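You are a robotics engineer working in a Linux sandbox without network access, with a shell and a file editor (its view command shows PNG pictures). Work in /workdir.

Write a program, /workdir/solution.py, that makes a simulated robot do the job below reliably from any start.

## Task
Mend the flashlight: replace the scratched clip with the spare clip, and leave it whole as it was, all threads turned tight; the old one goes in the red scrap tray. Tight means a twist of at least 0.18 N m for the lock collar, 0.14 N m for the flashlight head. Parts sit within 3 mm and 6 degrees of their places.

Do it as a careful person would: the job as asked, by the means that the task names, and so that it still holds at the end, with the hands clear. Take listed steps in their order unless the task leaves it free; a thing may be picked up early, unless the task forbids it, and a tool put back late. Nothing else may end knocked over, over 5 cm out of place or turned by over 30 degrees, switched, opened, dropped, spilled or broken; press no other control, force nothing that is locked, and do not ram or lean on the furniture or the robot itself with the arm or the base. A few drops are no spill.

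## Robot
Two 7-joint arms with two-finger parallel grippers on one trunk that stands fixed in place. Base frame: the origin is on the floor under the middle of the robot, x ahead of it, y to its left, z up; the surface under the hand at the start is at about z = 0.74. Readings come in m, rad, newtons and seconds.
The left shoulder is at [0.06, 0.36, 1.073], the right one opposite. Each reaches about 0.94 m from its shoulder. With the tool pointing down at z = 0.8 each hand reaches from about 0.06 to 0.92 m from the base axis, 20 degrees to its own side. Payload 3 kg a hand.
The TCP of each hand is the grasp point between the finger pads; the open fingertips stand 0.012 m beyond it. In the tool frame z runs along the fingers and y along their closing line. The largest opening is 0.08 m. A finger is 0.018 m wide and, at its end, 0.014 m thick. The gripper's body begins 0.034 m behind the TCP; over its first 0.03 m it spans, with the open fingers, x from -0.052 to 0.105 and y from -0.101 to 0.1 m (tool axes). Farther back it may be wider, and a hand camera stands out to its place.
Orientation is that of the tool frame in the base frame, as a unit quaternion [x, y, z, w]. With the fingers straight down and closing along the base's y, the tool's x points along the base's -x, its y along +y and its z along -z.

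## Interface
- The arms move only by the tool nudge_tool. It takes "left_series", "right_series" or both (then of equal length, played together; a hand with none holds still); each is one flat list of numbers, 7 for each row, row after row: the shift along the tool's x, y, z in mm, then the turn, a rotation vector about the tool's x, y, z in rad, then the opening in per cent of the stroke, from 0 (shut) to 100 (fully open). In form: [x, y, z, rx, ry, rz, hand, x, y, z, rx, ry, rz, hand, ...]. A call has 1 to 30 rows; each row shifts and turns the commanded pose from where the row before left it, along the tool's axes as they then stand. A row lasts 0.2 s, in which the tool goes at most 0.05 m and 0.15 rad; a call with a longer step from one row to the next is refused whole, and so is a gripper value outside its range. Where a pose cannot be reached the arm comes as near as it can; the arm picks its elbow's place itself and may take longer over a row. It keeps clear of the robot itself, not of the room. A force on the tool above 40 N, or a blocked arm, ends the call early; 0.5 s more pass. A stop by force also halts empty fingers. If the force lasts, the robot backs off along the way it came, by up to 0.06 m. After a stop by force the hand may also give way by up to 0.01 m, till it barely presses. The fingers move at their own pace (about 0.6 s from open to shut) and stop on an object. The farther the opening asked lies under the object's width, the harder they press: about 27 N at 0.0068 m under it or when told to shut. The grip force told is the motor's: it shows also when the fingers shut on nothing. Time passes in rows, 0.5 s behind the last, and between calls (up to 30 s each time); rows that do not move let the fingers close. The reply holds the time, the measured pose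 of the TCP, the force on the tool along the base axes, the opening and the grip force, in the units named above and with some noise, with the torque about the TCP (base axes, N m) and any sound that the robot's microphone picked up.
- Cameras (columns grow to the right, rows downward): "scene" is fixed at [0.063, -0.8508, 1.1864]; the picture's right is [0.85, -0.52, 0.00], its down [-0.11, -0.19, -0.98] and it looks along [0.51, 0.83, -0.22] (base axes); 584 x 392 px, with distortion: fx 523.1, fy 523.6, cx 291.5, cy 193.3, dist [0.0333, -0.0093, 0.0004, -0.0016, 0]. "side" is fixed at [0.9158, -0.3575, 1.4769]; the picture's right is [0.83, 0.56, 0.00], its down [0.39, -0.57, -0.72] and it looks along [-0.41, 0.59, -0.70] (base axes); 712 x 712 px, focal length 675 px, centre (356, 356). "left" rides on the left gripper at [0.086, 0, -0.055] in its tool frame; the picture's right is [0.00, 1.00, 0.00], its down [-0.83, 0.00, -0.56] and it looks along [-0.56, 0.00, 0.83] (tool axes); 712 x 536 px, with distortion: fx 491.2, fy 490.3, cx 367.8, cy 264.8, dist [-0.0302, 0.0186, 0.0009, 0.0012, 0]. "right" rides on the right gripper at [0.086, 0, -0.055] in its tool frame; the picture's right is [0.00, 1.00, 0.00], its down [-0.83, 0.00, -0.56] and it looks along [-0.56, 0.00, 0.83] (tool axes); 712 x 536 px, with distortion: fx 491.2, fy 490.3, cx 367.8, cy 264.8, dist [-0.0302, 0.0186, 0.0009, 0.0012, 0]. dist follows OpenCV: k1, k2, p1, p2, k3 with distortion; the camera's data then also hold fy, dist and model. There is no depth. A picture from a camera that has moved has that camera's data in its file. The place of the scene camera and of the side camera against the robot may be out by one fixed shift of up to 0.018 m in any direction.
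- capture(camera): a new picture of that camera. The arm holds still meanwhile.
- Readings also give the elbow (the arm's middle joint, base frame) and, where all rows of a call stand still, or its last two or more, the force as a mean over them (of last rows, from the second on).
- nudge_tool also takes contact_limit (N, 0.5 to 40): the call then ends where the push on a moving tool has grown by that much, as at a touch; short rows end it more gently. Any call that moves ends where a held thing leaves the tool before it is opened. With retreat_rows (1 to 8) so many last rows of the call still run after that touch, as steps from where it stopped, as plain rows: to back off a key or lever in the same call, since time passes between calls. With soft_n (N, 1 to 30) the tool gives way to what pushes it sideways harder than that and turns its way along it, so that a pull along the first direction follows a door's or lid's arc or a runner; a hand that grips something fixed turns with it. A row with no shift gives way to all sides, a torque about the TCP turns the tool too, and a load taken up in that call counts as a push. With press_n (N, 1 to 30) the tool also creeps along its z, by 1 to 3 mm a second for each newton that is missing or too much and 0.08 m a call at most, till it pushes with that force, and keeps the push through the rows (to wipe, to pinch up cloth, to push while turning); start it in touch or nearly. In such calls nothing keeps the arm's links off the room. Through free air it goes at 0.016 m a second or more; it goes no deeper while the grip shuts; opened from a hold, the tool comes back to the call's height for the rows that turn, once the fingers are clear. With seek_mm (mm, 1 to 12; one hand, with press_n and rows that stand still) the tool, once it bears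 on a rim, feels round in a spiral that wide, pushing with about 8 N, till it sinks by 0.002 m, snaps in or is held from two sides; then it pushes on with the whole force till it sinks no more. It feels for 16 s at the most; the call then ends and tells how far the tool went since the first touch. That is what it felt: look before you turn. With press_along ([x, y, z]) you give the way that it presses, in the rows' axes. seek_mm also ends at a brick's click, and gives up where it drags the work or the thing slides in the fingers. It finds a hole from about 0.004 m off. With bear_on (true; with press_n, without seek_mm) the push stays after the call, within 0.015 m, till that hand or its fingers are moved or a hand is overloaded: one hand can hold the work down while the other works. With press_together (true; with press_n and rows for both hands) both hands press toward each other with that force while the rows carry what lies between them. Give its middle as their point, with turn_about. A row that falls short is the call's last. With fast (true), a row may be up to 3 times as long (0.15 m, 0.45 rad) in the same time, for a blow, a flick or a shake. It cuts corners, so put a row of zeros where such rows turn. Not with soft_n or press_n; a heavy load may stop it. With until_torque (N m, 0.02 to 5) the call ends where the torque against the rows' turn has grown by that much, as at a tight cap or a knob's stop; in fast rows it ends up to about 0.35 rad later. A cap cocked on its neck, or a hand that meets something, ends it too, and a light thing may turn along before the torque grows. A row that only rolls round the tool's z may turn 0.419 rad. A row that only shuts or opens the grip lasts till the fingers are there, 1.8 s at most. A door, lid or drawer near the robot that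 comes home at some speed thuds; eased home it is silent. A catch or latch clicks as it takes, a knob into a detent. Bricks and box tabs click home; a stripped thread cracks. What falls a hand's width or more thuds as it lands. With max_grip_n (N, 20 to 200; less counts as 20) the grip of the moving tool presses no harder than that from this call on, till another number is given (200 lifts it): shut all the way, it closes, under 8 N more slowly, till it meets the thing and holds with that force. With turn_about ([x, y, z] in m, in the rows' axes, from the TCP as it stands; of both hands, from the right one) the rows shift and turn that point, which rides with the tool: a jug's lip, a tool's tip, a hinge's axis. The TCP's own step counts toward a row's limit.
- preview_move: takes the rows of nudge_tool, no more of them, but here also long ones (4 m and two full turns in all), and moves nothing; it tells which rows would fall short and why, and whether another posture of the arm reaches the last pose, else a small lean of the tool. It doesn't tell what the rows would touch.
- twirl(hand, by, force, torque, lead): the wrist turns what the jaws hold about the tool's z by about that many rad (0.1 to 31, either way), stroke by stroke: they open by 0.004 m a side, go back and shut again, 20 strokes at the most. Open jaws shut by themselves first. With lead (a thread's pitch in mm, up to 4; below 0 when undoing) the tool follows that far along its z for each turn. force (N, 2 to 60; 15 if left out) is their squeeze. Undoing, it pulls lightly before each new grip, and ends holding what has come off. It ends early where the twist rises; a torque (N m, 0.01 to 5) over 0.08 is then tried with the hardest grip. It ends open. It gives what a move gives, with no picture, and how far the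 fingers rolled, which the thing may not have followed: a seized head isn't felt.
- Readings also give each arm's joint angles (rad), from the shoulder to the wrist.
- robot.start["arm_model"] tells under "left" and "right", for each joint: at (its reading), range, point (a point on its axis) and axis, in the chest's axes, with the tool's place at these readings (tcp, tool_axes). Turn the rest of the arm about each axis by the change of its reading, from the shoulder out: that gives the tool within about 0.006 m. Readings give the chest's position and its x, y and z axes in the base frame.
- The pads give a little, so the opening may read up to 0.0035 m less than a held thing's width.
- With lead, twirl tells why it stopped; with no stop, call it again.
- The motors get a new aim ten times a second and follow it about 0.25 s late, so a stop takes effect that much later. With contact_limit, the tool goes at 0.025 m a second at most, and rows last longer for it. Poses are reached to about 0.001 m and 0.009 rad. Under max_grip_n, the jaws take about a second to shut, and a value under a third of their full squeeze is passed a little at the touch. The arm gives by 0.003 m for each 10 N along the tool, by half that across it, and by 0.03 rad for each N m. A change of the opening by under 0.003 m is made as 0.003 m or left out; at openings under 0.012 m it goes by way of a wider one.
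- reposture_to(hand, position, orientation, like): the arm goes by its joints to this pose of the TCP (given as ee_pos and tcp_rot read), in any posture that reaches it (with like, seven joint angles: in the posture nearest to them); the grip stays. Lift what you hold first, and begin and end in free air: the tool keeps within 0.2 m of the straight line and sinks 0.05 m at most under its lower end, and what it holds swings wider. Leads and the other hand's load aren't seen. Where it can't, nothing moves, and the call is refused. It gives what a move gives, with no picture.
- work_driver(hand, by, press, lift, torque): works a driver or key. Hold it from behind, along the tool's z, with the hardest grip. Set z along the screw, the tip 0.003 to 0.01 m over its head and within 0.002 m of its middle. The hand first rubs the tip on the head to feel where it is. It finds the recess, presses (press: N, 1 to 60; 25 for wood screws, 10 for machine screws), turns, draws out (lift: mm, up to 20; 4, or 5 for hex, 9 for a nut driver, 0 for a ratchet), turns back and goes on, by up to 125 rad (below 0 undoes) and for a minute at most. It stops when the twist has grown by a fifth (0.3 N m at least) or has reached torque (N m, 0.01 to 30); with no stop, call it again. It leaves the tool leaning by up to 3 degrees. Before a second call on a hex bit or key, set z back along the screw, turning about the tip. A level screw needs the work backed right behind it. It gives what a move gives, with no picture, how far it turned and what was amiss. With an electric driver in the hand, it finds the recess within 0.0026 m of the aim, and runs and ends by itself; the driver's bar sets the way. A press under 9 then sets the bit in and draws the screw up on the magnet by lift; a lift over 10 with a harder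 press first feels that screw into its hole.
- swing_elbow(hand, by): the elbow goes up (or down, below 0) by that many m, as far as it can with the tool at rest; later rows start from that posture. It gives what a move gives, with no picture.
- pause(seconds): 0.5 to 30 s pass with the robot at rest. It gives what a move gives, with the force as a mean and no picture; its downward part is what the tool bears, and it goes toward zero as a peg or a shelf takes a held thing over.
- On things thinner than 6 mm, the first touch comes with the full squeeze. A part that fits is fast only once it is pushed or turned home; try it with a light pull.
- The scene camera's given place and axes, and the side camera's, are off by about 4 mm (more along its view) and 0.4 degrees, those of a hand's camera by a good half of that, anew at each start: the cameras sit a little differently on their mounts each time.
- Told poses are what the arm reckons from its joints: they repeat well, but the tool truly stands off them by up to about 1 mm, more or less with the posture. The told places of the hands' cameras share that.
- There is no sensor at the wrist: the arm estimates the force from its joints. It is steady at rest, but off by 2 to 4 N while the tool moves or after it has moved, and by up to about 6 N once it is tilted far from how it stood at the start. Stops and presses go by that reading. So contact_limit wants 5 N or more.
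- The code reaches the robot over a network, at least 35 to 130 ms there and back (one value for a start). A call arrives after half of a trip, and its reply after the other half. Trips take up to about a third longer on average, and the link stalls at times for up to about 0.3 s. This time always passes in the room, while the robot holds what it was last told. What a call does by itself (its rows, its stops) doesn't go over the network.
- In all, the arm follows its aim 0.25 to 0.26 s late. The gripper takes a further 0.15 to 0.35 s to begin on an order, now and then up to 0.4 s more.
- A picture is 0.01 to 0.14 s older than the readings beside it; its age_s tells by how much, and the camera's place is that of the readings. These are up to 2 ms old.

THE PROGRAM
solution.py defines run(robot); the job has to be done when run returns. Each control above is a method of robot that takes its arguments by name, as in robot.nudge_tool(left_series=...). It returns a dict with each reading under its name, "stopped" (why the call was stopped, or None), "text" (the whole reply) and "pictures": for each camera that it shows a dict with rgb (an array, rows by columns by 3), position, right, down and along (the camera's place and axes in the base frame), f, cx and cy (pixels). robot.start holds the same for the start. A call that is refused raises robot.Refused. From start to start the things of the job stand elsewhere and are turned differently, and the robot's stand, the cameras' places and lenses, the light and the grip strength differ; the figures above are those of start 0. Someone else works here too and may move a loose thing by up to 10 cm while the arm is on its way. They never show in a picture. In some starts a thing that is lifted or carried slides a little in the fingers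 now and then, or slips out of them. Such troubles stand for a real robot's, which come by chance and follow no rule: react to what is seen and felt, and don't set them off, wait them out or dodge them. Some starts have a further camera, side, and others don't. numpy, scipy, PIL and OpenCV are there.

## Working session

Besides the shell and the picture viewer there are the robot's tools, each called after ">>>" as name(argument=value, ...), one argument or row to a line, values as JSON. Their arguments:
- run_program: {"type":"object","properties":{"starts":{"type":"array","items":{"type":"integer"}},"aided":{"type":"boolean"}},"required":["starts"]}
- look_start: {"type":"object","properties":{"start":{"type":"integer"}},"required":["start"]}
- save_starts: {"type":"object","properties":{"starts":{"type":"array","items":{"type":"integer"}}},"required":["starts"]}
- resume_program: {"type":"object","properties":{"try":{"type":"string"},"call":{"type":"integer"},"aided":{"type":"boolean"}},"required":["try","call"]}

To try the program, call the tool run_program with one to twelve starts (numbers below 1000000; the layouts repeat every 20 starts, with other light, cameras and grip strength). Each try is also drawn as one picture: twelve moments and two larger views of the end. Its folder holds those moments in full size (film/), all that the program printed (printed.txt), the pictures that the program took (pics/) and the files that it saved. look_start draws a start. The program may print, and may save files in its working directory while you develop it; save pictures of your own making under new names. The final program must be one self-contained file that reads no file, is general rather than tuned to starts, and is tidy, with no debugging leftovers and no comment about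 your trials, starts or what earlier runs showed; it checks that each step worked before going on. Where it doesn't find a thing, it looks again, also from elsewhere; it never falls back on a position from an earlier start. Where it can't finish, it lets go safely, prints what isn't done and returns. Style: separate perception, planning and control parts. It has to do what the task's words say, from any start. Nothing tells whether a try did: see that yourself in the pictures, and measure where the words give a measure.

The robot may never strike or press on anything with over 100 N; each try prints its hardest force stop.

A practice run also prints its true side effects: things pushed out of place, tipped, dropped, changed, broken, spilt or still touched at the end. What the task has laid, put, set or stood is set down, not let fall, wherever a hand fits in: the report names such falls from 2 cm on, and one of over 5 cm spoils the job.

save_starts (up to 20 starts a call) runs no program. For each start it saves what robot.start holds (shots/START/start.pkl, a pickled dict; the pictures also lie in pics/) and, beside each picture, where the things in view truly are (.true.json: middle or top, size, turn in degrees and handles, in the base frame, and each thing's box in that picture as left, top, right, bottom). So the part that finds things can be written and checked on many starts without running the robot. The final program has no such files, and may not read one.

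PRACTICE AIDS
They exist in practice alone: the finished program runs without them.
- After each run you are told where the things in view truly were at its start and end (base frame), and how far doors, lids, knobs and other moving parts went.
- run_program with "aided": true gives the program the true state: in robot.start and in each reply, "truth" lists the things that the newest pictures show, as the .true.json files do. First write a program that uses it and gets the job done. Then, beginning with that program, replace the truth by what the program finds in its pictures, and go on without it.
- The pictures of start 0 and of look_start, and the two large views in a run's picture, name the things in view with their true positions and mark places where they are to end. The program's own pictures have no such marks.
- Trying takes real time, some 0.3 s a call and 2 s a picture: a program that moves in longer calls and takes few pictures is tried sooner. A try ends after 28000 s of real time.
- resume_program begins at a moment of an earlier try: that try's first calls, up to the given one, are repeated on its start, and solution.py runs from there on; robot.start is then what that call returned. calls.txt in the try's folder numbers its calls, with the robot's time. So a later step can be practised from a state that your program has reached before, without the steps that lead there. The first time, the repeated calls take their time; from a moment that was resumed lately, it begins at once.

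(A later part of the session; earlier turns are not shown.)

>>> run_program(
  starts=[77,79,64,61,66,72,57,71],
  aided=true,
)

```text
start 77: the program ran to its end; ended at 831 s after 448 calls; force stops 0; side effects: none; picture: runs/044_start77/film.png
truly, at the start (base frame, m): flashlight barrel middle [0.705, -0.03, 0.809], turned -90.0 degrees; spare clip middle [0.77, -0.19, 0.79], turned -108.0 degrees; grip ring middle [0.705, -0.03, 0.853], turned -90.0 degrees; lanyard ring middle [0.705, -0.035, 0.86], turned -90.0 degrees; lamp module middle [0.705, -0.03, 0.879], turned -90.0 degrees; lock collar middle [0.705, -0.03, 0.871], turned -90.0 degrees; flashlight head middle [0.705, -0.03, 0.887], turned -90.0 degrees; scratched clip middle [0.703, -0.03, 0.819], turned -90.0 degrees; red scrap tray top [0.791, 0.016, 0.744], turned 105.0 degrees; clip peg middle [0.772, -0.19, 0.781], turned -108.0 degrees; short ruler middle [0.807, -0.585, 0.826], turned -90.0 degrees; plinth middle [0.83, -0.425, 0.754], turned -97.0 degrees; plinth middle [0.815, -0.495, 0.754], turned -86.0 degrees; plinth middle [0.915, -0.425, 0.754], turned -88.0 degrees; plinth middle [0.895, -0.495, 0.754], turned -81.0 degrees
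truly, at the end (base frame, m): flashlight barrel middle [0.705, -0.03, 0.809], turned -90.0 degrees; spare clip middle [0.703, -0.029, 0.819], turned -90.0 degrees; grip ring middle [0.706, -0.03, 0.853], turned -88.0 degrees; lanyard ring middle [0.705, -0.034, 0.86], turned -90.0 degrees; lamp module middle [0.706, -0.03, 0.879], turned -107.0 degrees; lock collar middle [0.705, -0.03, 0.871], turned -106.0 degrees; flashlight head middle [0.705, -0.03, 0.887], turned -106.0 degrees; scratched clip middle [0.78, 0.024, 0.76], turned 89.0 degrees; red scrap tray top [0.791, 0.016, 0.744], turned 105.0 degrees; clip peg middle [0.772, -0.19, 0.781], turned -108.0 degrees; scrap tray middle [0.791, 0.016, 0.752], turned 105.0 degrees
Trying again: the right arm was stopped: the held thing left the tool (injected).
Trying again: the left arm was stopped: the held thing left the tool (injected).
Trying again: the right arm was stopped: the held thing left the tool (injected).
Trying again: the fingers did not get hold of the spare clip.
The flashlight is mended.

start 79: the program ran to its end; ended at 802 s after 343 calls; force stops 0; side effects: old clip was dropped, not set down; picture: runs/044_start79/film.png
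truly, at the start (base frame, m): flashlight barrel middle [0.755, 0.02, 0.809], turned -90.0 degrees; spare clip middle [0.736, -0.117, 0.79], turned -123.0 degrees; grip ring middle [0.755, 0.02, 0.853], turned -90.0 degrees; lanyard ring middle [0.755, 0.015, 0.86], turned -90.0 degrees; lamp module middle [0.755, 0.02, 0.879], turned -90.0 degrees; lock collar middle [0.755, 0.02, 0.871], turned -90.0 degrees; flashlight head middle [0.755, 0.02, 0.887], turned -90.0 degrees; scratched clip middle [0.753, 0.02, 0.819], turned -90.0 degrees; red scrap tray top [0.656, 0.045, 0.744], turned -1.0 degrees; clip peg middle [0.737, -0.118, 0.781], turned -123.0 degrees; scrap tray middle [0.656, 0.045, 0.752], turned -1.0 degrees
truly, at the end (base frame, m): flashlight barrel middle [0.755, 0.02, 0.809], turned -89.0 degrees; spare clip middle [0.736, -0.117, 0.79], turned -123.0 degrees; grip ring middle [0.6, -0.136, 0.744], turned -84.0 degrees; lanyard ring middle [0.706, 0.204, 0.743], turned -40.0 degrees; lamp module middle [0.796, 0.175, 0.756], turned 72.0 degrees; lock collar middle [0.796, 0.175, 0.748], turned 71.0 degrees; flashlight head middle [0.796, 0.175, 0.765], turned 72.0 degrees; scratched clip middle [0.909, 0.103, 0.77], turned -64.0 degrees; red scrap tray top [0.656, 0.045, 0.744], turned -1.0 degrees
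Trying again: the left arm was stopped: the held thing left the tool (injected).
Trying again: the fingers did not get hold of the scratched clip.
Trying again: the scratched clip is nowhere to be seen.
Trying again: the fingers did not get hold of the scratched clip.
Trying again: the scratched clip is nowhere to be seen.
Trying again: the fingers did not get hold of the scratched clip.
Trying again: the fingers did not get hold of the scratched clip.
Trying again: no hand can get at the scratched clip.
Trying again: no hand can get at the scratched clip.
Stopped: no hand can get at the scratched clip. Not done: lay the scratched clip in the tray; fit the spare clip; put back the grip ring; put back the lanyard ring; put back the top; screw the top tight; see that the scratched clip is still in the tray; see that clip and lanyard eye point as they did.

start 64: the program ran to its end; ended at 485 s after 276 calls; force stops 0; side effects: none; picture: runs/044_start64/film.png
truly, at the start (base frame, m): flashlight barrel middle [0.755, -0.03, 0.809], turned -90.0 degrees; spare clip middle [0.819, -0.199, 0.79], turned -83.0 degrees; grip ring middle [0.755, -0.03, 0.853], turned -90.0 degrees; lanyard ring middle [0.755, -0.035, 0.86], turned -90.0 degrees; lamp module middle [0.755, -0.03, 0.879], turned -90.0 degrees; lock collar middle [0.755, -0.03, 0.871], turned -90.0 degrees; flashlight head middle [0.755, -0.03, 0.887], turned -90.0 degrees; scratched clip middle [0.753, -0.03, 0.819], turned -90.0 degrees; red scrap tray top [0.655, -0.017, 0.744], turned -20.0 degrees; clip peg middle [0.82, -0.199, 0.781], turned -83.0 degrees; scrap tray middle [0.655, -0.017, 0.752], turned -20.0 degrees
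truly, at the end (base frame, m): flashlight barrel middle [0.755, -0.03, 0.809], turned -91.0 degrees; spare clip middle [0.753, -0.031, 0.819], turned -91.0 degrees; grip ring middle [0.755, -0.031, 0.853], turned -73.0 degrees; lanyard ring middle [0.755, -0.036, 0.86], turned -90.0 degrees; lamp module middle [0.755, -0.03, 0.879], turned -80.0 degrees; lock collar middle [0.755, -0.03, 0.871], turned -77.0 degrees; flashlight head middle [0.755, -0.03, 0.887], turned -77.0 degrees; scratched clip middle [0.674, -0.008, 0.76], turned -117.0 degrees; red scrap tray top [0.657, -0.017, 0.744], turned -20.0 degrees; scrap tray middle [0.657, -0.017, 0.752], turned -20.0 degrees; clip peg middle [0.82, -0.199, 0.781], turned -83.0 degrees; leaflet middle [1.008, -0.039, 0.873], turned -85.0 degrees
Trying again: the right arm was stopped: the held thing left the tool (injected).
Trying again: the right arm was stopped: the held thing left the tool (injected).
The flashlight is mended.

start 61: the program ran to its end; ended at 492 s after 236 calls; force stops 0; side effects: none; picture: runs/044_start61/film.png
truly, at the start (base frame, m): flashlight barrel middle [0.755, 0.07, 0.809], turned -90.0 degrees; spare clip middle [0.774, -0.141, 0.79], turned -107.0 degrees; grip ring middle [0.755, 0.07, 0.853], turned -90.0 degrees; lanyard ring middle [0.755, 0.065, 0.86], turned -90.0 degrees; lamp module middle [0.755, 0.07, 0.879], turned -90.0 degrees; lock collar middle [0.755, 0.07, 0.871], turned -90.0 degrees; flashlight head middle [0.755, 0.07, 0.887], turned -90.0 degrees; scratched clip middle [0.753, 0.07, 0.819], turned -90.0 degrees; red scrap tray top [0.682, -0.031, 0.744], turned 169.0 degrees; clip peg middle [0.776, -0.141, 0.781],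 turned -107.0 degrees
truly, at the end (base frame, m): flashlight barrel middle [0.755, 0.07, 0.809], turned -89.0 degrees; spare clip middle [0.662, -0.023, 0.766], turned 79.0 degrees; grip ring middle [0.705, 0.253, 0.744], turned -87.0 degrees; lanyard ring middle [0.799, 0.223, 0.743], turned -92.0 degrees; lamp module middle [0.66, 0.166, 0.756], turned 69.0 degrees; lock collar middle [0.66, 0.166, 0.748], turned 69.0 degrees; flashlight head middle [0.66, 0.166, 0.765], turned 70.0 degrees; scratched clip middle [0.659, -0.016, 0.763], turned -32.0 degrees; red scrap tray top [0.682, -0.03, 0.744], turned 169.0 degrees
Trying again: the right arm was stopped: the held thing left the tool (injected).
Trying again: no hand can get at the spare clip.
Trying again: no hand can get at the spare clip.
Trying again: no hand can get at the spare clip.
Trying again: no hand can get at the spare clip.
Trying again: no hand can get at the spare clip.
Trying again: no hand can get at the spare clip.
Trying again: no hand can get at the spare clip.
Trying again: no hand can get at the spare clip.
Stopped: no hand can get at the spare clip. Not done: fit the spare clip; put back the grip ring; put back the lanyard ring; put back the top; screw the top tight; see that the scratched clip is still in the tray; see that clip and lanyard eye point as they did.

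start 66: the program ran to its end; ended at 1379 s after 577 calls; force stops 1, the hardest at 45 N; side effects: none; picture: runs/044_start66/film.png
truly, at the start (base frame, m): flashlight barrel middle [0.605, 0.02, 0.809], turned -90.0 degrees; spare clip middle [0.548, -0.113, 0.79], turned -67.0 degrees; grip ring middle [0.605, 0.02, 0.853], turned -90.0 degrees; lanyard ring middle [0.605, 0.015, 0.86], turned -90.0 degrees; lamp module middle [0.605, 0.02, 0.879], turned -90.0 degrees; lock collar middle [0.605, 0.02, 0.871], turned -90.0 degrees; flashlight head middle [0.605, 0.02, 0.887], turned -90.0 degrees; scratched clip middle [0.603, 0.02, 0.819], turned -90.0 degrees; red scrap tray top [0.691, -0.005, 0.744], turned 100.0 degrees; clip peg middle [0.55, -0.112, 0.781], turned -67.0 degrees; plinth middle [0.73, -0.375, 0.754], turned -97.0 degrees; scrap tray middle [0.691, -0.005, 0.752], turned 100.0 degrees; plinth middle [0.715, -0.445, 0.754], turned -86.0 degrees; short ruler middle [0.707, -0.535, 0.826], turned -90.0 degrees; leaflet middle [0.862, -0.026, 0.873], turned -89.0 degrees; plinth middle [0.815, -0.375, 0.754], turned -88.0 degrees
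truly, at the end (base frame, m): flashlight barrel middle [0.605, 0.02, 0.809], turned -89.0 degrees; spare clip middle [0.128, 0.133, 0.065], turned 65.0 degrees; grip ring middle [0.445, 0.02, 0.744], turned -84.0 degrees; lanyard ring middle [0.606, 0.18, 0.743], turned -100.0 degrees; lamp module middle [0.51, 0.116, 0.756], turned 78.0 degrees; lock collar middle [0.51, 0.116, 0.748], turned 78.0 degrees; flashlight head middle [0.51, 0.116, 0.765], turned 78.0 degrees; scratched clip middle [0.684, -0.005, 0.76], turned 91.0 degrees; red scrap tray top [0.691, -0.005, 0.744], turned 100.0 degrees; short ruler middle [0.707, -0.535, 0.826], turned -90.0 degrees
Trying again: the left arm was stopped: the held thing left the tool (injected).
Trying again: the left arm was stopped: the held thing left the tool (injected).
Trying again: the spare clip is nowhere to be seen.
Trying again: the spare clip is nowhere to be seen.
Trying again: the spare clip is nowhere to be seen.
Trying again: the spare clip is nowhere to be seen.
Trying again: the spare clip is nowhere to be seen.
Trying again: the spare clip is nowhere to be seen.
Trying again: the left arm was stopped: stopped in row 20 (left hand): the force on the tool passed its limit at 45 N (the readings are from after the stop); the commanded pose is now the measured one.
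Trying again: the spare clip is nowhere to be seen.
Stopped: the spare clip is nowhere to be seen. Not done: fit the spare clip; put back the grip ring; put back the lanyard ring; put back the top; screw the top tight; see that the scratched clip is still in the tray; see that clip and lanyard eye point as they did.

start 72: the program ran to its end; ended at 1633 s after 679 calls; force stops 1, the hardest at 40 N; side effects: new clip on the floor; picture: runs/044_start72/film.png
truly, at the start (base frame, m): flashlight barrel middle [0.655, 0.02, 0.809], turned -90.0 degrees; spare clip middle [0.72, -0.044, 0.79], turned -99.0 degrees; grip ring middle [0.655, 0.02, 0.853], turned -90.0 degrees; lanyard ring middle [0.655, 0.015, 0.86], turned -90.0 degrees; lamp module middle [0.655, 0.02, 0.879], turned -90.0 degrees; lock collar middle [0.655, 0.02, 0.871], turned -90.0 degrees; flashlight head middle [0.655, 0.02, 0.887], turned -90.0 degrees; scratched clip middle [0.653, 0.02, 0.819], turned -90.0 degrees; red scrap tray top [0.611, -0.13, 0.744], turned -8.0 degrees; scrap tray middle [0.611, -0.13, 0.752], turned -8.0 degrees; clip peg middle [0.722, -0.044, 0.781], turned -99.0 degrees; plinth middle [0.78, -0.375, 0.754], turned -97.0 degrees
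truly, at the end (base frame, m): flashlight barrel middle [0.655, 0.02, 0.809], turned -89.0 degrees; spare clip middle [0.94, -0.58, 0.03], turned -141.0 degrees; grip ring middle [0.734, 0.158, 0.744], turned -85.0 degrees; lanyard ring middle [0.655, 0.156, 0.743], turned -99.0 degrees; lamp module middle [0.56, 0.074, 0.756], turned 50.0 degrees; lock collar middle [0.56, 0.074, 0.748], turned 51.0 degrees; flashlight head middle [0.56, 0.074, 0.765], turned 51.0 degrees; scratched clip middle [0.614, -0.122, 0.746], turned 166.0 degrees; red scrap tray top [0.611, -0.129, 0.744], turned -8.0 degrees
Trying again: the left arm was stopped: the held thing left the tool (injected).
Trying again: the left arm was stopped: stopped in row 12 (left hand): the force on the tool passed its limit at 40 N (the readings are from after the stop); the commanded pose is now the measured one.
Trying again: the spare clip is nowhere to be seen.
Trying again: the spare clip is nowhere to be seen.
Trying again: the spare clip is nowhere to be seen.
Trying again: the spare clip is nowhere to be seen.
Trying again: the spare clip is nowhere to be seen.
Trying again: the spare clip is nowhere to be seen.
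Trying again: the spare clip is nowhere to be seen.
Stopped: the spare clip is nowhere to be seen. Not done: fit the spare clip; put back the grip ring; put back the lanyard ring; put back the top; screw the top tight; see that the scratched clip is still in the tray; see that clip and lanyard eye point as they did.

start 57: the program ran to its end; ended at 1394 s after 597 calls; force stops 0; side effects: none; picture: runs/044_start57/film.png
truly, at the start (base frame, m): flashlight barrel middle [0.705, -0.03, 0.809], turned -90.0 degrees; spare clip middle [0.77, -0.19, 0.79], turned -108.0 degrees; grip ring middle [0.705, -0.03, 0.853], turned -90.0 degrees; lanyard ring middle [0.705, -0.035, 0.86], turned -90.0 degrees; lamp module middle [0.705, -0.03, 0.879], turned -90.0 degrees; lock collar middle [0.705, -0.03, 0.871], turned -90.0 degrees; flashlight head middle [0.705, -0.03, 0.887], turned -90.0 degrees; scratched clip middle [0.703, -0.03, 0.819], turned -90.0 degrees; red scrap tray top [0.791, 0.016, 0.744], turned 105.0 degrees; clip peg middle [0.772, -0.19, 0.781], turned -108.0 degrees
truly, at the end (base frame, m): flashlight barrel middle [0.705, -0.03, 0.809], turned -89.0 degrees; spare clip middle [0.876, -0.068, 0.77], turned 107.0 degrees; grip ring middle [0.593, -0.143, 0.744], turned -113.0 degrees; lanyard ring middle [0.592, 0.083, 0.743], turned -40.0 degrees; lamp module middle [0.594, -0.03, 0.756], turned -73.0 degrees; lock collar middle [0.595, -0.03, 0.748], turned -76.0 degrees; flashlight head middle [0.595, -0.03, 0.765], turned -76.0 degrees; scratched clip middle [0.794, 0.041, 0.748], turned 124.0 degrees; red scrap tray top [0.792, 0.017, 0.744], turned 105.0 degrees
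Trying again: the right arm was stopped: the held thing left the tool (injected).
Trying again: the fingers did not get hold of the spare clip.
Trying again: the spare clip is nowhere to be seen.
Trying again: the spare clip is nowhere to be seen.
Trying again: the spare clip is nowhere to be seen.
Trying again: the spare clip is nowhere to be seen.
Trying again: the spare clip is nowhere to be seen.
Trying again: the spare clip is nowhere to be seen.
Trying again: the spare clip is nowhere to be seen.
Stopped: the spare clip is nowhere to be seen. Not done: fit the spare clip; put back the grip ring; put back the lanyard ring; put back the top; screw the top tight; see that the scratched clip is still in the tray; see that clip and lanyard eye point as they did.

start 71: the program ran to its end; ended at 1469 s after 612 calls; force stops 0; side effects: new clip is still touched; picture: runs/044_start71/film.png
truly, at the start (base frame, m): flashlight barrel middle [0.705, 0.12, 0.809], turned -90.0 degrees; spare clip middle [0.787, -0.03, 0.79], turned -89.0 degrees; grip ring middle [0.705, 0.12, 0.853], turned -90.0 degrees; lanyard ring middle [0.705, 0.115, 0.86], turned -90.0 degrees; lamp module middle [0.705, 0.12, 0.879], turned -90.0 degrees; lock collar middle [0.705, 0.12, 0.871], turned -90.0 degrees; flashlight head middle [0.705, 0.12, 0.887], turned -90.0 degrees; scratched clip middle [0.703, 0.12, 0.819], turned -90.0 degrees; red scrap tray top [0.598, 0.119, 0.744], turned -151.0 degrees; clip peg middle [0.789, -0.03, 0.781], turned -89.0 degrees; plinth middle [0.83, -0.275, 0.754], turned -97.0 degrees; short ruler middle [0.807, -0.435, 0.826], turned -90.0 degrees; plinth middle [0.815, -0.345, 0.754], turned -86.0 degrees; plinth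 middle [0.915, -0.275, 0.754], turned -88.0 degrees; scrap tray middle [0.598, 0.119, 0.752], turned -151.0 degrees; plinth middle [0.895, -0.345, 0.754], turned -81.0 degrees
truly, at the end (base frame, m): flashlight barrel middle [0.705, 0.12, 0.809], turned -89.0 degrees; spare clip middle [0.115, -0.046, 0.127], turned -97.0 degrees; grip ring middle [0.609, 0.284, 0.744], turned -65.0 degrees; lanyard ring middle [0.705, 0.278, 0.743], turned -152.0 degrees; lamp module middle [0.784, 0.198, 0.756], turned 67.0 degrees; lock collar middle [0.784, 0.198, 0.748], turned 68.0 degrees; flashlight head middle [0.784, 0.198, 0.765], turned 68.0 degrees; scratched clip middle [0.602, 0.113, 0.746], turned 30.0 degrees; red scrap tray top [0.599, 0.118, 0.744], turned -151.0 degrees
Trying again: the right arm was stopped: the held thing left the tool (injected).
Trying again: the spare clip is nowhere to be seen.
Trying again: the spare clip is nowhere to be seen.
Trying again: the spare clip is nowhere to be seen.
Trying again: the fingers did not close on the spare clip.
Trying again: the spare clip is nowhere to be seen.
Trying again: the spare clip is nowhere to be seen.
Trying again: the spare clip is nowhere to be seen.
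Trying again: the spare clip is nowhere to be seen.
Stopped: the spare clip is nowhere to be seen. Not done: fit the spare clip; put back the grip ring; put back the lanyard ring; put back the top; screw the top tight; see that the scratched clip is still in the tray; see that clip and lanyard eye point as they did.
```

```bash
cd /workdir; for s in 66 72; do echo "== $s"; grep -n -B7 "passed its limit" runs/044_start$s/log.txt | grep -v find_part | cut -c1-250 | head -12; done; for s in 77 79 61 57 71 64; do echo "== $s"; grep -nE "INJECT|PRINT|locate|plan_|choose_place|nip" runs/044_start$s/log.txt | sed -n '/INJECT/,$p' | awk '!/locate/ || $NF+0>0.55' | cut -c1-190 | head -24; done
```

```text
== 66
824-#471 t1112 l travel<look_down_on<overviews<search [535.5 142.0 1114.6] y0.5 l14.5 gap60.1 G0 Fz -0.2 Tz -0.04  
825-      look v184 #472 look_down_on<overviews<search 
829-      find_tray [689.8 -2.1 740.0] y100.1 t0.0
830-      suspects ('spare clip', [array([482., 266., 754.])], {'name': 'spare clip', 'centre': [0.128, 0.133, 0.065], 'size': [0.035, 0.037, 0.06], 'yaw': 65.0, 'tilt': 90, 'foot_top_z': [0.046, 0.083]})
831:#473 t1117 l travel<look_down_on<look_closely<search [483.8 255.9 846.7] y-78.2 l1.2 gap60.1 G0 Fz 1.7 Tz 0.1 STOP the force on the tool passed its limit at 45 N (the readings ['stops so far: 1, the hardest at 45 N']
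832:PRINT Trying again: the left arm was stopped: stopped in row 20 (left hand): the force on the tool passed its limit at 45 N (the readings are from after the stop); the commanded pose is now the measured one.
== 72
269-#168 t341 l travel<look_down_on<look_closely<search [678.4 -9.1 905.4] y-177.1 l0.2 gap55.6 G0 Fz 2.5 Tz 0.14  
270-      look v049 #169 look_down_on<look_closely<search 
271-#170 t344 l travel<look_down_on<look_closely<search [676.6 -8.3 900.3] y-90.9 l0.4 gap55.6 G0 Fz 1.9 Tz -0.14  
272-      look v050 #171 look_down_on<look_closely<search 
273-      locate ('spare clip', '[684.0 -9.1 733.4] y3.3 t89.0', 0.39)
274-#172 t352 l travel<look_down_on<look_closely<search [552.3 275.8 830.7] y-88.2 l0.5 gap55.6 G0 Fz 1.6 Tz 0.1  
275-      look v051 #173 look_down_on<look_closely<search 
276:#174 t355 l travel<look_down_on<look_closely<search [552.1 275.1 830.4] y-24.4 l0.5 gap55.6 G0 Fz 0.3 Tz -0.09 STOP the force on the tool passed its limit at 40 N (the readings ['stops so far: 1, the hardest at 40 N']
277:PRINT Trying again: the left arm was stopped: stopped in row 12 (left hand): the force on the tool passed its limit at 40 N (the readings are from after the stop); the commanded pose is now the measured one.
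== 77
95:INJECT lanyard ring [623.6 113.7 873.3] y100.1 l0.3
96:PRINT Trying again: the right arm was stopped: the held thing left the tool (injected).
114:      locate ('lanyard ring', '[623.4 114.6 740.3] y10.3 t0.8', 0.89)
122:      plan_pick ('grip ring', 'right', '[0.0 0.0 12.3] y-15.0 l0.0', 'world', '[705.0 -30.0 861.3] y-15.5 l0.0')
136:      choose_place ('bench', '[592.0 -143.3 740.0] y-25.3 t0.0', 'tool', '[591.9 -143.2 752.5] y-40.0 l0.0')
152:      plan_pick ('scratched clip', 'left', '[-2.0 -0.0 7.7] y0.0 l30.0', 'world', '[703.2 -30.1 852.7] y-0.5 l30.0')
177:      choose_place ('tray', '[770.8 30.8 780.4] y-164.7 t34.3', 'tool', '[767.9 30.0 788.4] y-165.0 l4.3')
182:INJECT scratched clip [734.5 -0.8 948.4] y-77.6 l17.5
183:PRINT Trying again: the left arm was stopped: the held thing left the tool (injected).
203:      locate ('scratched clip', '[659.8 64.2 756.1] y-99.7 t90.4', 0.7)
212:      plan_pick ('scratched clip', 'left', '[2.4 -3.0 -2.0] y129.2 l105.0', 'world', '[657.9 64.5 759.9] y-10.0 l14.6')
218:      choose_place ('tray', '[806.4 23.0 761.3] y-90.1 t90.0', 'tool', '[804.0 23.0 765.1] y0.0 l15.2')
244:      plan_pick ('spare clip', 'right', '[-0.0 -0.0 6.3] y0.0 l0.0', 'world', '[772.9 -190.2 822.3] y-17.5 l0.0')
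257:      choose_place ('flashlight', '[704.9 -30.1 845.0] y1.0 t0.0', 'tool', '[705.0 -30.1 851.7] y1.1 l0.0')
262:      choose_place ('flashlight', '[705.1 -30.1 845.0] y1.0 t0.0', 'tool', '[705.7 -30.1 851.1] y1.0 l0.6')
267:INJECT spare clip [705.3 -42.0 943.5] y1.1 l0.5
268:PRINT Trying again: the right arm was stopped: the held thing left the tool (injected).
308:      locate ('spare clip', '[672.8 -100.6 762.2] y71.4 t108.0', 0.58)
315:      plan_pick None
316:      plan_nip ('spare clip', 'right', '[672.8 -100.6 762.2] y71.4 t108.0', 'world', '[667.0 -99.6 779.0] y60.0 l17.2', 'open 17')
317:#196 t396 r travel<nip<take [667.1 -100.9 824.9] y59.8 l17.0 gap17.7 G0 Fz -1.8 Tz -0.07  
318:#197 t398 r lower<nip<take [667.2 -100.3 778.7] y59.8 l17.0 gap17.7 G0 Fz 0.9 Tz 0.01  
319:#198 t400 r set_fingers<nip<take [667.2 -100.3 778.6] y59.8 l17.0 gap0.0 G26 Fz 1.0 Tz 0.02  
320:#199 t401 r set_fingers<nip<take [667.2 -100.3 778.6] y59.8 l17.0 gap17.1 G0 Fz 1.0 Tz 0.01  
== 79
152:INJECT scratched clip [716.9 29.2 950.1] y-48.9 l16.4
153:PRINT Trying again: the left arm was stopped: the held thing left the tool (injected).
173:      locate ('scratched clip', '[907.4 101.8 746.5] y-5.4 t174.8', 0.71)
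182:      plan_pick None
183:      plan_nip ('scratched clip', 'left', '[907.4 101.8 746.5] y-5.4 t174.8', 'world', '[887.7 107.5 803.1] y-180.0 l34.4', 'open 21')
184:#119 t235 l travel<nip<take<scrap_old_clip [887.2 108.0 847.2] y-179.6 l34.6 gap21.2 G0 Fz 0.6 Tz -0.05  
185:#120 t238 l lower<nip<take<scrap_old_clip [887.0 107.5 803.1] y-179.6 l34.6 gap21.2 G0 Fz 0.5 Tz -0.03  
186:#121 t239 l set_fingers<nip<take<scrap_old_clip [887.0 107.5 803.0] y-179.6 l34.6 gap0.0 G22 Fz 0.5 Tz -0.03  
187:#122 t240 l set_fingers<nip<take<scrap_old_clip [887.0 107.6 803.0] y-179.6 l34.6 gap21.0 G0 Fz 0.4 Tz -0.04  
188:#123 t243 l retreat<nip<take<scrap_old_clip [887.3 108.3 863.8] y-179.6 l34.6 gap21.0 G0 Fz -0.1 Tz 0.08  
189:PRINT Trying again: the fingers did not get hold of the scratched clip.
210:      locate ('scratched clip', '[907.6 101.4 742.0] y32.1 t4.6', 0.76)
221:      locate ('scratched clip', '[785.1 35.2 754.8] y84.5 t94.9', 0.7)
281:      locate ('scratched clip', '[785.7 36.3 756.1] y-81.5 t100.3', 0.66)
287:PRINT Trying again: the scratched clip is nowhere to be seen.
307:      locate ('scratched clip', '[907.7 101.1 742.1] y10.4 t4.6', 0.76)
317:      locate ('scratched clip', '[742.0 20.7 777.0] y-90.8 t89.5', 0.62)
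331:      locate ('scratched clip', '[907.7 101.4 746.0] y-1.9 t178.5', 0.74)
340:      plan_pick None
341:      plan_nip ('scratched clip', 'left', '[907.7 101.4 746.0] y-1.9 t178.5', 'world', '[888.5 103.2 803.2] y165.0 l34.4', 'open 20')
342:#197 t442 l travel<nip<take<scrap_old_clip [888.0 103.2 846.8] y164.9 l34.3 gap19.9 G0 Fz -0.9 Tz 0.0  
343:#198 t443 l travel<nip<take<scrap_old_clip [887.9 102.9 846.8] y164.9 l34.3 gap19.9 G0 Fz -0.9 Tz 0.0  
344:#199 t446 l lower<nip<take<scrap_old_clip [888.1 102.0 803.3] y164.9 l34.3 gap19.9 G0 Fz 0.7 Tz 0.06  
345:#200 t447 l set_fingers<nip<take<scrap_old_clip [888.0 102.0 803.3] y164.9 l34.3 gap0.0 G23 Fz 0.8 Tz 0.06  
== 61
200:INJECT spare clip [761.5 45.9 946.2] y17.4 l12.0
201:PRINT Trying again: the right arm was stopped: the held thing left the tool (injected).
219:      locate ('spare clip', '[686.4 -27.6 765.4] y-10.0 t96.6', 0.9)
226:      plan_pick None
227:      plan_nip None
228:PRINT Trying again: no hand can get at the spare clip.
245:      locate ('spare clip', '[686.5 -27.6 765.2] y-6.9 t96.2', 0.91)
252:      plan_pick None
253:      plan_nip None
254:PRINT Trying again: no hand can get at the spare clip.
271:      locate ('spare clip', '[686.6 -27.7 765.1] y-6.5 t96.4', 0.86)
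278:      plan_pick None
279:      plan_nip None
280:PRINT Trying again: no hand can get at the spare clip.
297:      locate ('spare clip', '[686.8 -27.6 765.4] y-11.7 t96.4', 0.88)
304:      plan_pick None
305:      plan_nip None
306:PRINT Trying again: no hand can get at the spare clip.
323:      locate ('spare clip', '[686.5 -27.8 765.7] y-9.4 t95.9', 0.88)
330:      plan_pick None
331:      plan_nip None
332:PRINT Trying again: no hand can get at the spare clip.
349:      locate ('spare clip', '[686.6 -27.6 765.3] y-3.1 t95.9', 0.86)
356:      plan_pick None
== 57
204:INJECT spare clip [724.0 -93.9 932.4] y-3.9 l0.2
205:PRINT Trying again: the right arm was stopped: the held thing left the tool (injected).
223:      locate ('spare clip', '[859.0 -89.8 756.7] y103.5 t105.5', 0.57)
230:      plan_pick None
231:      plan_nip ('spare clip', 'right', '[859.0 -89.8 756.7] y103.5 t105.5', 'world', '[851.9 -91.5 773.1] y15.0 l17.2', 'open 43')
232:#151 t304 r travel<nip<take [850.7 -90.4 817.3] y15.1 l17.3 gap43.4 G0 Fz 0.7 Tz -0.06  
233:#152 t306 r lower<nip<take [850.4 -89.6 773.2] y15.1 l17.3 gap43.4 G0 Fz -0.9 Tz -0.02  
234:#153 t308 r set_fingers<nip<take [851.1 -90.0 773.0] y15.1 l17.4 gap0.0 G25 Fz -1.8 Tz -0.05  
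235:#154 t309 r set_fingers<nip<take [851.1 -90.0 773.0] y15.1 l17.4 gap43.1 G0 Fz -1.8 Tz -0.03  
236:#155 t312 r retreat<nip<take [850.8 -89.9 833.1] y15.1 l17.4 gap43.1 G0 Fz -1.7 Tz -0.03  
237:PRINT Trying again: the fingers did not get hold of the spare clip.
333:PRINT Trying again: the spare clip is nowhere to be seen.
362:      locate ('spare clip', '[716.3 -30.9 763.2] y-78.8 t95.2', 0.58)
393:      locate ('spare clip', '[673.9 -14.3 756.6] y-98.9 t100.5', 0.59)
411:      locate ('spare clip', '[739.0 -26.1 760.9] y87.3 t93.8', 0.68)
434:PRINT Trying again: the spare clip is nowhere to be seen.
523:      locate ('spare clip', '[704.9 -1.9 734.2] y176.6 t95.2', 0.68)
529:PRINT Trying again: the spare clip is nowhere to be seen.
624:PRINT Trying again: the spare clip is nowhere to be seen.
719:PRINT Trying again: the spare clip is nowhere to be seen.
808:      locate ('spare clip', '[704.5 -1.9 734.0] y177.4 t94.9', 0.67)
814:PRINT Trying again: the spare clip is nowhere to be seen.
843:      locate ('spare clip', '[716.1 -32.2 764.2] y64.1 t102.7', 0.57)
915:PRINT Trying again: the spare clip is nowhere to be seen.
== 71
200:INJECT spare clip [704.7 94.1 945.2] y1.7 l11.8
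201:PRINT Trying again: the right arm was stopped: the held thing left the tool (injected).
296:PRINT Trying again: the spare clip is nowhere to be seen.
381:PRINT Trying again: the spare clip is nowhere to be seen.
398:      locate ('spare clip', '[727.9 161.1 570.2] y149.7 t68.6', 0.57)
465:PRINT Trying again: the spare clip is nowhere to be seen.
492:      locate ('spare clip', '[482.3 267.4 752.4] y4.3 t74.0', 0.59)
499:      plan_pick ('spare clip', 'left', '[-2.3 0.0 9.2] y-1.2 l35.0', 'world', '[490.6 267.3 757.1] y-0.1 l39.0')
505:PRINT Trying again: the fingers did not close on the spare clip.
611:PRINT Trying again: the spare clip is nowhere to be seen.
712:PRINT Trying again: the spare clip is nowhere to be seen.
740:      locate ('spare clip', '[727.4 154.2 587.2] y-167.5 t69.1', 0.56)
816:      locate ('spare clip', '[710.4 149.0 738.8] y175.6 t94.8', 0.56)
822:PRINT Trying again: the spare clip is nowhere to be seen.
930:PRINT Trying again: the spare clip is nowhere to be seen.
999:      locate ('spare clip', '[736.8 71.8 556.8] y164.3 t68.4', 0.56)
1038:PRINT Stopped: the spare clip is nowhere to be seen. Not done: fit the spare clip; put back the grip ring; put back the lanyard ring; put back the top; screw the top tight; see that the
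== 64
123:INJECT grip ring [706.2 -213.3 842.5] y0.2 l0.2
124:PRINT Trying again: the right arm was stopped: the held thing left the tool (injected).
143:      locate ('grip ring', '[705.6 -213.2 740.1] y-1.8 t0.7', 0.87)
152:      plan_pick ('scratched clip', 'right', '[-1.4 -0.0 7.1] y0.0 l20.0', 'world', '[753.4 -30.1 852.1] y-0.0 l20.0')
166:      choose_place ('tray', '[641.4 -9.7 779.4] y-179.8 t35.5', 'tool', '[638.4 -9.7 786.3] y-180.0 l15.4')
193:      plan_pick ('spare clip', 'right', '[-0.0 -0.0 6.3] y0.0 l0.0', 'world', '[819.9 -198.5 822.3] y7.6 l0.0')
204:      choose_place ('flashlight', '[755.1 -30.0 845.0] y1.5 t0.0', 'tool', '[754.8 -30.1 851.7] y1.4 l0.1')
209:      choose_place ('flashlight', '[755.2 -30.0 845.0] y1.5 t0.0', 'tool', '[755.5 -30.0 851.3] y1.3 l0.4')
214:INJECT spare clip [755.1 -29.9 942.6] y1.4 l0.5
215:PRINT Trying again: the right arm was stopped: the held thing left the tool (injected).
228:      plan_pick ('grip ring', 'right', '[0.0 0.0 12.3] y135.0 l0.0', 'world', '[705.5 -213.3 752.3] y133.2 l0.0')
237:      choose_place ('flashlight', '[754.9 -29.9 849.0] y1.5 t0.0', 'tool', '[755.0 -30.0 861.8] y136.2 l0.1')
242:      choose_place ('flashlight', '[755.1 -30.2 849.0] y1.5 t0.0', 'tool', '[755.3 -30.4 861.4] y136.1 l0.5')
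262:      plan_pick ('lanyard ring', 'right', '[0.0 0.0 12.7] y90.0 l0.0', 'world', '[601.0 129.8 752.7] y59.7 l0.0')
271:      choose_place ('flashlight', '[754.9 -30.2 857.0] y1.7 t0.0', 'tool', '[754.9 -29.8 870.3] y92.0 l0.1')
276:      choose_place ('flashlight', '[755.0 -30.3 857.0] y1.7 t0.0', 'tool', '[755.0 -30.0 870.2] y92.0 l0.5')
293:      plan_pick ('top', 'right', '[0.0 0.0 33.0] y-75.0 l0.0', 'world', '[641.4 -142.6 773.0] y-15.0 l0.0')
302:      choose_place ('flashlight', '[754.9 -30.0 863.0] y30.0 t0.0', 'tool', '[754.9 -30.2 896.9] y-45.3 l0.3')
307:      choose_place ('flashlight', '[754.8 -30.0 863.0] y30.0 t0.0', 'tool', '[754.7 -30.1 896.3] y-45.3 l0.4')
402:PRINT The flashlight is mended.
```

```bash
cd /workdir; ls; cat tools/build.sh; grep -n "WORK_RADIUS" -r src; wc -l src/*
```

```text
__pycache__
pics
runs
shots
solution.py
src
src_v1
src_v2
src_v3
src_v4
src_v5
src_v6
src_v7
start0
tools
view
#!/bin/bash
# build.sh [extra files...] : concatenates src into solution.py
cd /workdir; python3 - "$@" <<'P'
import glob,sys
open('solution.py','w').write('\n\n\n'.join(open(f).read().strip('\n') for f in sorted(glob.glob('src/[1-9]*.py'))+sys.argv[1:])+'\n')
P
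python3 -m py_compile solution.py && wc -l solution.py
src/45_scene.py:5:WORK_RADIUS = 0.28
src/45_scene.py:202:        return [point for point in points if distance(point[:2], self.axis) < WORK_RADIUS
  129 src/10_geometry.py
  146 src/20_models.py
  207 src/30_view.py
  248 src/40_things.py
  237 src/45_scene.py
  346 src/50_plan.py
  107 src/60_arm.py
  616 src/70_job.py
 2036 total
```

```bash
cd /workdir; cat src/45_scene.py
```

```text
# ======================================================================================
# Perception: the state of the bench
# ======================================================================================

WORK_RADIUS = 0.28


def resting(shape, rotation, height):
    """Pose in which a turned shape rests on a level surface, centred over the origin."""
    points = shape.faces.reshape(-1, 3) @ rotation.T
    middle = (points.min(0) + points.max(0)) / 2
    return pose((-middle[0], -middle[1], height - points[:, 2].min()), rotation)


class Scene:
    """What is known of the things on the bench."""

    def __init__(self):
        self.top = Part(
            "top", look=BEZEL, body=TOP, details=(BEZEL_RIM, HEAD, TOP),
            rests=[(LEVEL, BEZEL), (ON_ITS_SIDE, COLLAR), (UPSIDE_DOWN, COLLAR_FACE)],
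            width=0.040, seat=BENCH + 0.123, tips=0.0207)
        self.lanyard = Part(
            "lanyard ring", look=LANYARD, body=LANYARD, details=(LANYARD,), rests=[(LEVEL, LANYARD)],
            width=0.033, seat=BENCH + 0.117, tips=0.0004,
            yaws=(90, 62, 118, -90, -62, -118))
        self.grip = Part(
            "grip ring", look=GRIP, body=GRIP, details=(GRIP,), rests=[(LEVEL, GRIP)],
            width=0.042, seat=BENCH + 0.109, tips=0.0)
        self.old = Part(
            "scratched clip", look=OLD_CLIP, body=CLIP, details=(OLD_CLIP, CLIP),
            rests=[(rest, OLD_CLIP) for rest in CLIP_RESTS], lyings=CLIP_LYINGS,
            width=0.034, seat=BENCH + 0.105, tips=-0.0075, yaws=(0, 15, -15), leans=(20, 30))
        self.spare = Part(
            "spare clip", look=SPARE_CLIP, body=CLIP, details=(SPARE_CLIP, CLIP),
            rests=[(rest, SPARE_CLIP) for rest in CLIP_RESTS], lyings=CLIP_LYINGS,
            width=0.034, seat=BENCH + 0.105, tips=-0.006,
            yaws=(0, 15, -15, 30, -30, 180, 160, -160), leans=(0, 6, 12, 18, 25, -12, -25),
            place="peg", where=np.eye(4))
        self.parts = [self.top, self.lanyard, self.grip, self.old, self.spare]
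        self.fixture = self.axis = self.tray = self.peg = self.card = self.overview = None
        self.spare_was_taken = False

    def stack(self, without=None):
        return [part for part in self.parts if part.place == "flashlight" and part is not without]

    def covers(self, wanted=None):
        """What may hide a thing in a picture, as (shape, pose) pairs."""
        covers = [(part.body, part.where) for part in self.parts
                  if part is not wanted and part.place in ("hand", "flashlight")]
        return covers + [(BARREL, upright(self.axis, BENCH))]

    def covers_on_barrel(self, part):
        """What stands above a seated part."""
        neck = column((12.2, part.height / MM), (12.2, (NECK_TOP - part.seat) / MM))
        above = [(other.body, other.where) for other in self.stack() if other.seat > part.seat]
        return above + [(Shape(None, neck), part.seated(self.axis))]

    def set_axis(self, xy):
        self.axis = np.array(xy[:2])
        for part in self.stack():
            before = part.seated(self.axis) if part.where is None else part.where
            part.where = upright(self.axis, before[2, 3], part_yaw(before))

    def crown(self):
        """The shape uppermost on the barrel, and its pose."""
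        if self.top.place == "flashlight":
            return BEZEL, self.top.where
        return BORE, upright(self.axis, NECK_TOP)

    def summit(self):
        crown, where = self.crown()
        return apply(where, (0, 0, crown.points[:, 2].max()))

    def measure_axis(self, view):
        """The barrel has some play in its socket, so its upper end is measured anew each time."""
        held = [(part.body, part.where) for part in self.parts if part.place == "hand"]
        crown, guess = self.crown()
        where, support = fit_pose([view], [crown], guess, (0.003, 0.003, 0, 0, 0, 0), held, reach=14)
        if support > GOOD_FIT:
            self.set_axis(where[:, 3])
        return support > GOOD_FIT

    def measure_whole(self, views):
        """From pictures all round the closed flashlight: how high the top is, and where eye and clip point."""
        top, clip = self.top, self.stack()[-1]
        where, crowned = fit_pose(views, [BEZEL], top.where, (0.002, 0.002, 0.003, 0, 0, 0))
        if crowned < GOOD_FIT:
            return False
        self.set_axis(where[:, 3])
        guesses = [upright(self.axis, self.lanyard.seat, yaw) for yaw in np.arange(12) * np.pi / 6]
        eye, support = best_heading(views, EYE, guesses, self.covers_on_barrel(self.lanyard))
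        if support < 0.4:
            return False
        guess = upright(self.axis, clip.seat, eye) if clip is self.old else clip.where
        leg, support = best_heading(views, LEG, [guess], self.covers_on_barrel(clip))
        top.where = upright(self.axis, where[2, 3])
        self.lanyard.where = upright(self.axis, self.lanyard.seat, eye)
        clip.where = upright(self.axis, clip.seat, leg) if support > 0.45 else guess
        return True

    def note_homes(self):
        """The parts are to end the way they sit now."""
        self.lanyard.home_yaw = part_yaw(self.lanyard.where)
        self.old.home_yaw = self.spare.home_yaw = self.grip.home_yaw = part_yaw(self.old.where)
        for part in self.stack():
            part.where = part.seated(self.axis)

    def measure_seated(self, view, part):
        """Measure the uppermost part on the barrel; tells whether it is seen there."""
        if not self.measure_axis(view):
            return False
        if part is self.top:
            return True
        best, most = None, 0.28
        for turn in (0, 0.22, -0.22, 0.44, -0.44):
            where, support = fit_pose([view], part.details, moved(part.where, (0, 0, 0, 0, 0, turn)),
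                                      (0.0004, 0.0004, 0.002, 0, 0, 0.1), self.covers_on_barrel(part))
            if support > most + 0.15:
                best, most = where, support
            if most > 0.7 or part.is_round:
                break
        if best is not None:
            is_down = abs(best[2, 3] - part.seat) <= 0.002
            part.where = upright(best[:, 3], part.seat, part_yaw(best)) if is_down else best
        return best is not None

    def barrel_stayed(self, before, after, held):
        """From pictures before and after a small lift: whether the barrel kept its place."""
        toward = heading(before.camera[:2, 3] - self.axis)
        points = []
        for height in np.arange(BENCH + 0.06, NECK_TOP + 0.003, 0.0005):
            rings = [part for part in self.stack(held) if 0 <= height - part.seat < part.height]
            radius = rings[0].width / 2 if rings else 0.015 if height < self.old.seat else 0.012
            points += [(*(self.axis + radius * direction(toward + turn)), height) for turn in np.arange(-6, 7) / 6]
        covers = [(held.body, held.where)]
        return not went_along(before, after, np.array(points), covers)

    def find_on_bench(self, view, part):
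        rests = turned(upright((0, 0), BENCH), 1 if part.is_round else 24)
        expected = upright(part.where[:, 3], BENCH, part_yaw(part.where))
        for where in sightings_of(view, part.look, rests, self.covers(part), expected, 0.42 * (part is self.top)):
            if part is not self.top or not has_wooden_core(view, where, 0.038):
                part.where = upright(where[:, 3], BENCH, part_yaw(part.where if part.is_round else where))
                return True
        return False

    def find_on_peg(self, view):
        """A fallen clip shows wood in its middle too, so once taken, it only counts where the peg stood."""
        rests = [upright((0, 0), PEG_SEAT)]
        expected = None if self.peg is None else raised(self.peg, PEG_SEAT - BENCH)
        for where in sightings_of(view, SPARE_RING, rests, self.covers(), expected, cores=[PEG_TIP]):
            is_elsewhere = self.spare_was_taken and distance(where[:2, 3], self.peg[:2, 3]) > 0.01
            if has_wooden_core(view, where, 0.007) and not is_elsewhere:
                self.peg = upright(where[:, 3], BENCH, 0 if self.peg is None else part_yaw(self.peg))
                self.spare.where = raised(self.peg, PEG_SEAT - BENCH)
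                self.measure_leg(view)
                return True
        return False

    def measure_leg(self, view):
        """Which way the spare clip points on its peg; tells whether that is now known exactly.

        The leg is shiny: it stands out well only when seen from the front.
        """
        xy = self.peg[:2, 3]
        facing = heading(xy - view.camera[:2, 3])
        guesses = [upright(xy, PEG_SEAT, facing + turn) for turn in np.radians(range(-70, 71, 20))]
        yaw, support = best_heading([view], SPARE_LEG, guesses, [(PEG_HEAD, guesses[0])])
        if support > 0.38:
            self.peg, self.spare.where = upright(xy, BENCH, yaw), upright(xy, PEG_SEAT, yaw)
        return support > 0.6 and abs(wrap(yaw - facing)) < 0.6

    def find_part(self, view, part):
        """Look for a loose part anywhere in a picture; tells whether it was found."""
        return self.find_on_peg(view) if part.place == "peg" else self.find_on_bench(view, part)

    def find_on_barrel(self, view, part):
        """Whether a lost part has fallen straight down onto its seat."""
        height = part.seat + (THREAD_LENGTH if part is self.top else 0)
        part.place, part.where = "flashlight", upright(self.axis, height, part_yaw(part.where))
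        if not self.measure_seated(view, part):
            part.place = "lost"
        return part.place == "flashlight"

    def suspects(self, view, part):
        """Points on the bench where something looks like a lost part, any way up; the likeliest first.

        Far from the barrel, furniture and other people's things stand about: only what lies alone counts.
        """
        covers = self.covers() + [(other.body, other.where) for other in self.parts
                                  if other.place in ("bench", "tray", "peg")]
        found = []
        for rotation, shape in part.rests:
            rests = turned(resting(part.body, rotation, BENCH), 18)
            found += [(score, apply(where, shape.points.mean(0)))
                      for where, score in candidates(view, shape, rests, covers)]
        points = []
        for _, point in sorted(found, key=lambda result: -result[0]):
            if all(distance(point, other) > 0.04 for other in points):
                points.append(point)
        return [point for point in points if distance(point[:2], self.axis) < WORK_RADIUS
                or is_bare(view, point, 0.1, covers, least_seen=0.85, most_foreign=0.05)]

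    def find_fallen(self, views, part, near):
        """Whether two pictures show a lost part near a point."""
        where, support = locate(views, part, near)
        lowest = part.underside(where)
        x, y, z = np.abs(apply(inverse(self.fixture) @ where, part.body.points)).T
        in_barrel = (np.hypot(x, y) < 0.009) & (z < NECK_TOP - BENCH - 0.003)
        in_fixture = (np.maximum(x, y) < 0.029) & (z < 0.023)
        if support < GOOD_FIT or lowest < BENCH - 0.005 or np.any(in_barrel | in_fixture):
            return False
        if tilt(where) < 0.1 and lowest < BENCH + 0.002:
            part.place, part.where = "bench", upright(where[:, 3], BENCH, part_yaw(where))
        else:
            part.place, part.where = "astray", where
        return True

    def find_tray(self, view):
        rests = turned(upright((0, 0), BENCH), 18, np.pi)
        where = next(sightings_of(view, TRAY, rests, self.covers()), None)
        if where is None and self.tray is not None:
            where, support = fit_pose([view], [TRAY], self.tray, ON_A_PLANE, self.covers())
            where = where if support > GOOD_FIT else None
        if where is not None:
            self.tray = where
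        return where is not None

    def update(self, view):
        """Take in a picture from high up; returns the loose things that it shows."""
        self.overview = view
        card = find_card(view, self.fixture[:3, 3])
        if card is not None:
            self.card = card
        seen = [part for part in self.parts if part.place in ("peg", "bench") and self.find_part(view, part)]
        return seen + ([TRAY] if self.find_tray(view) else [])
```

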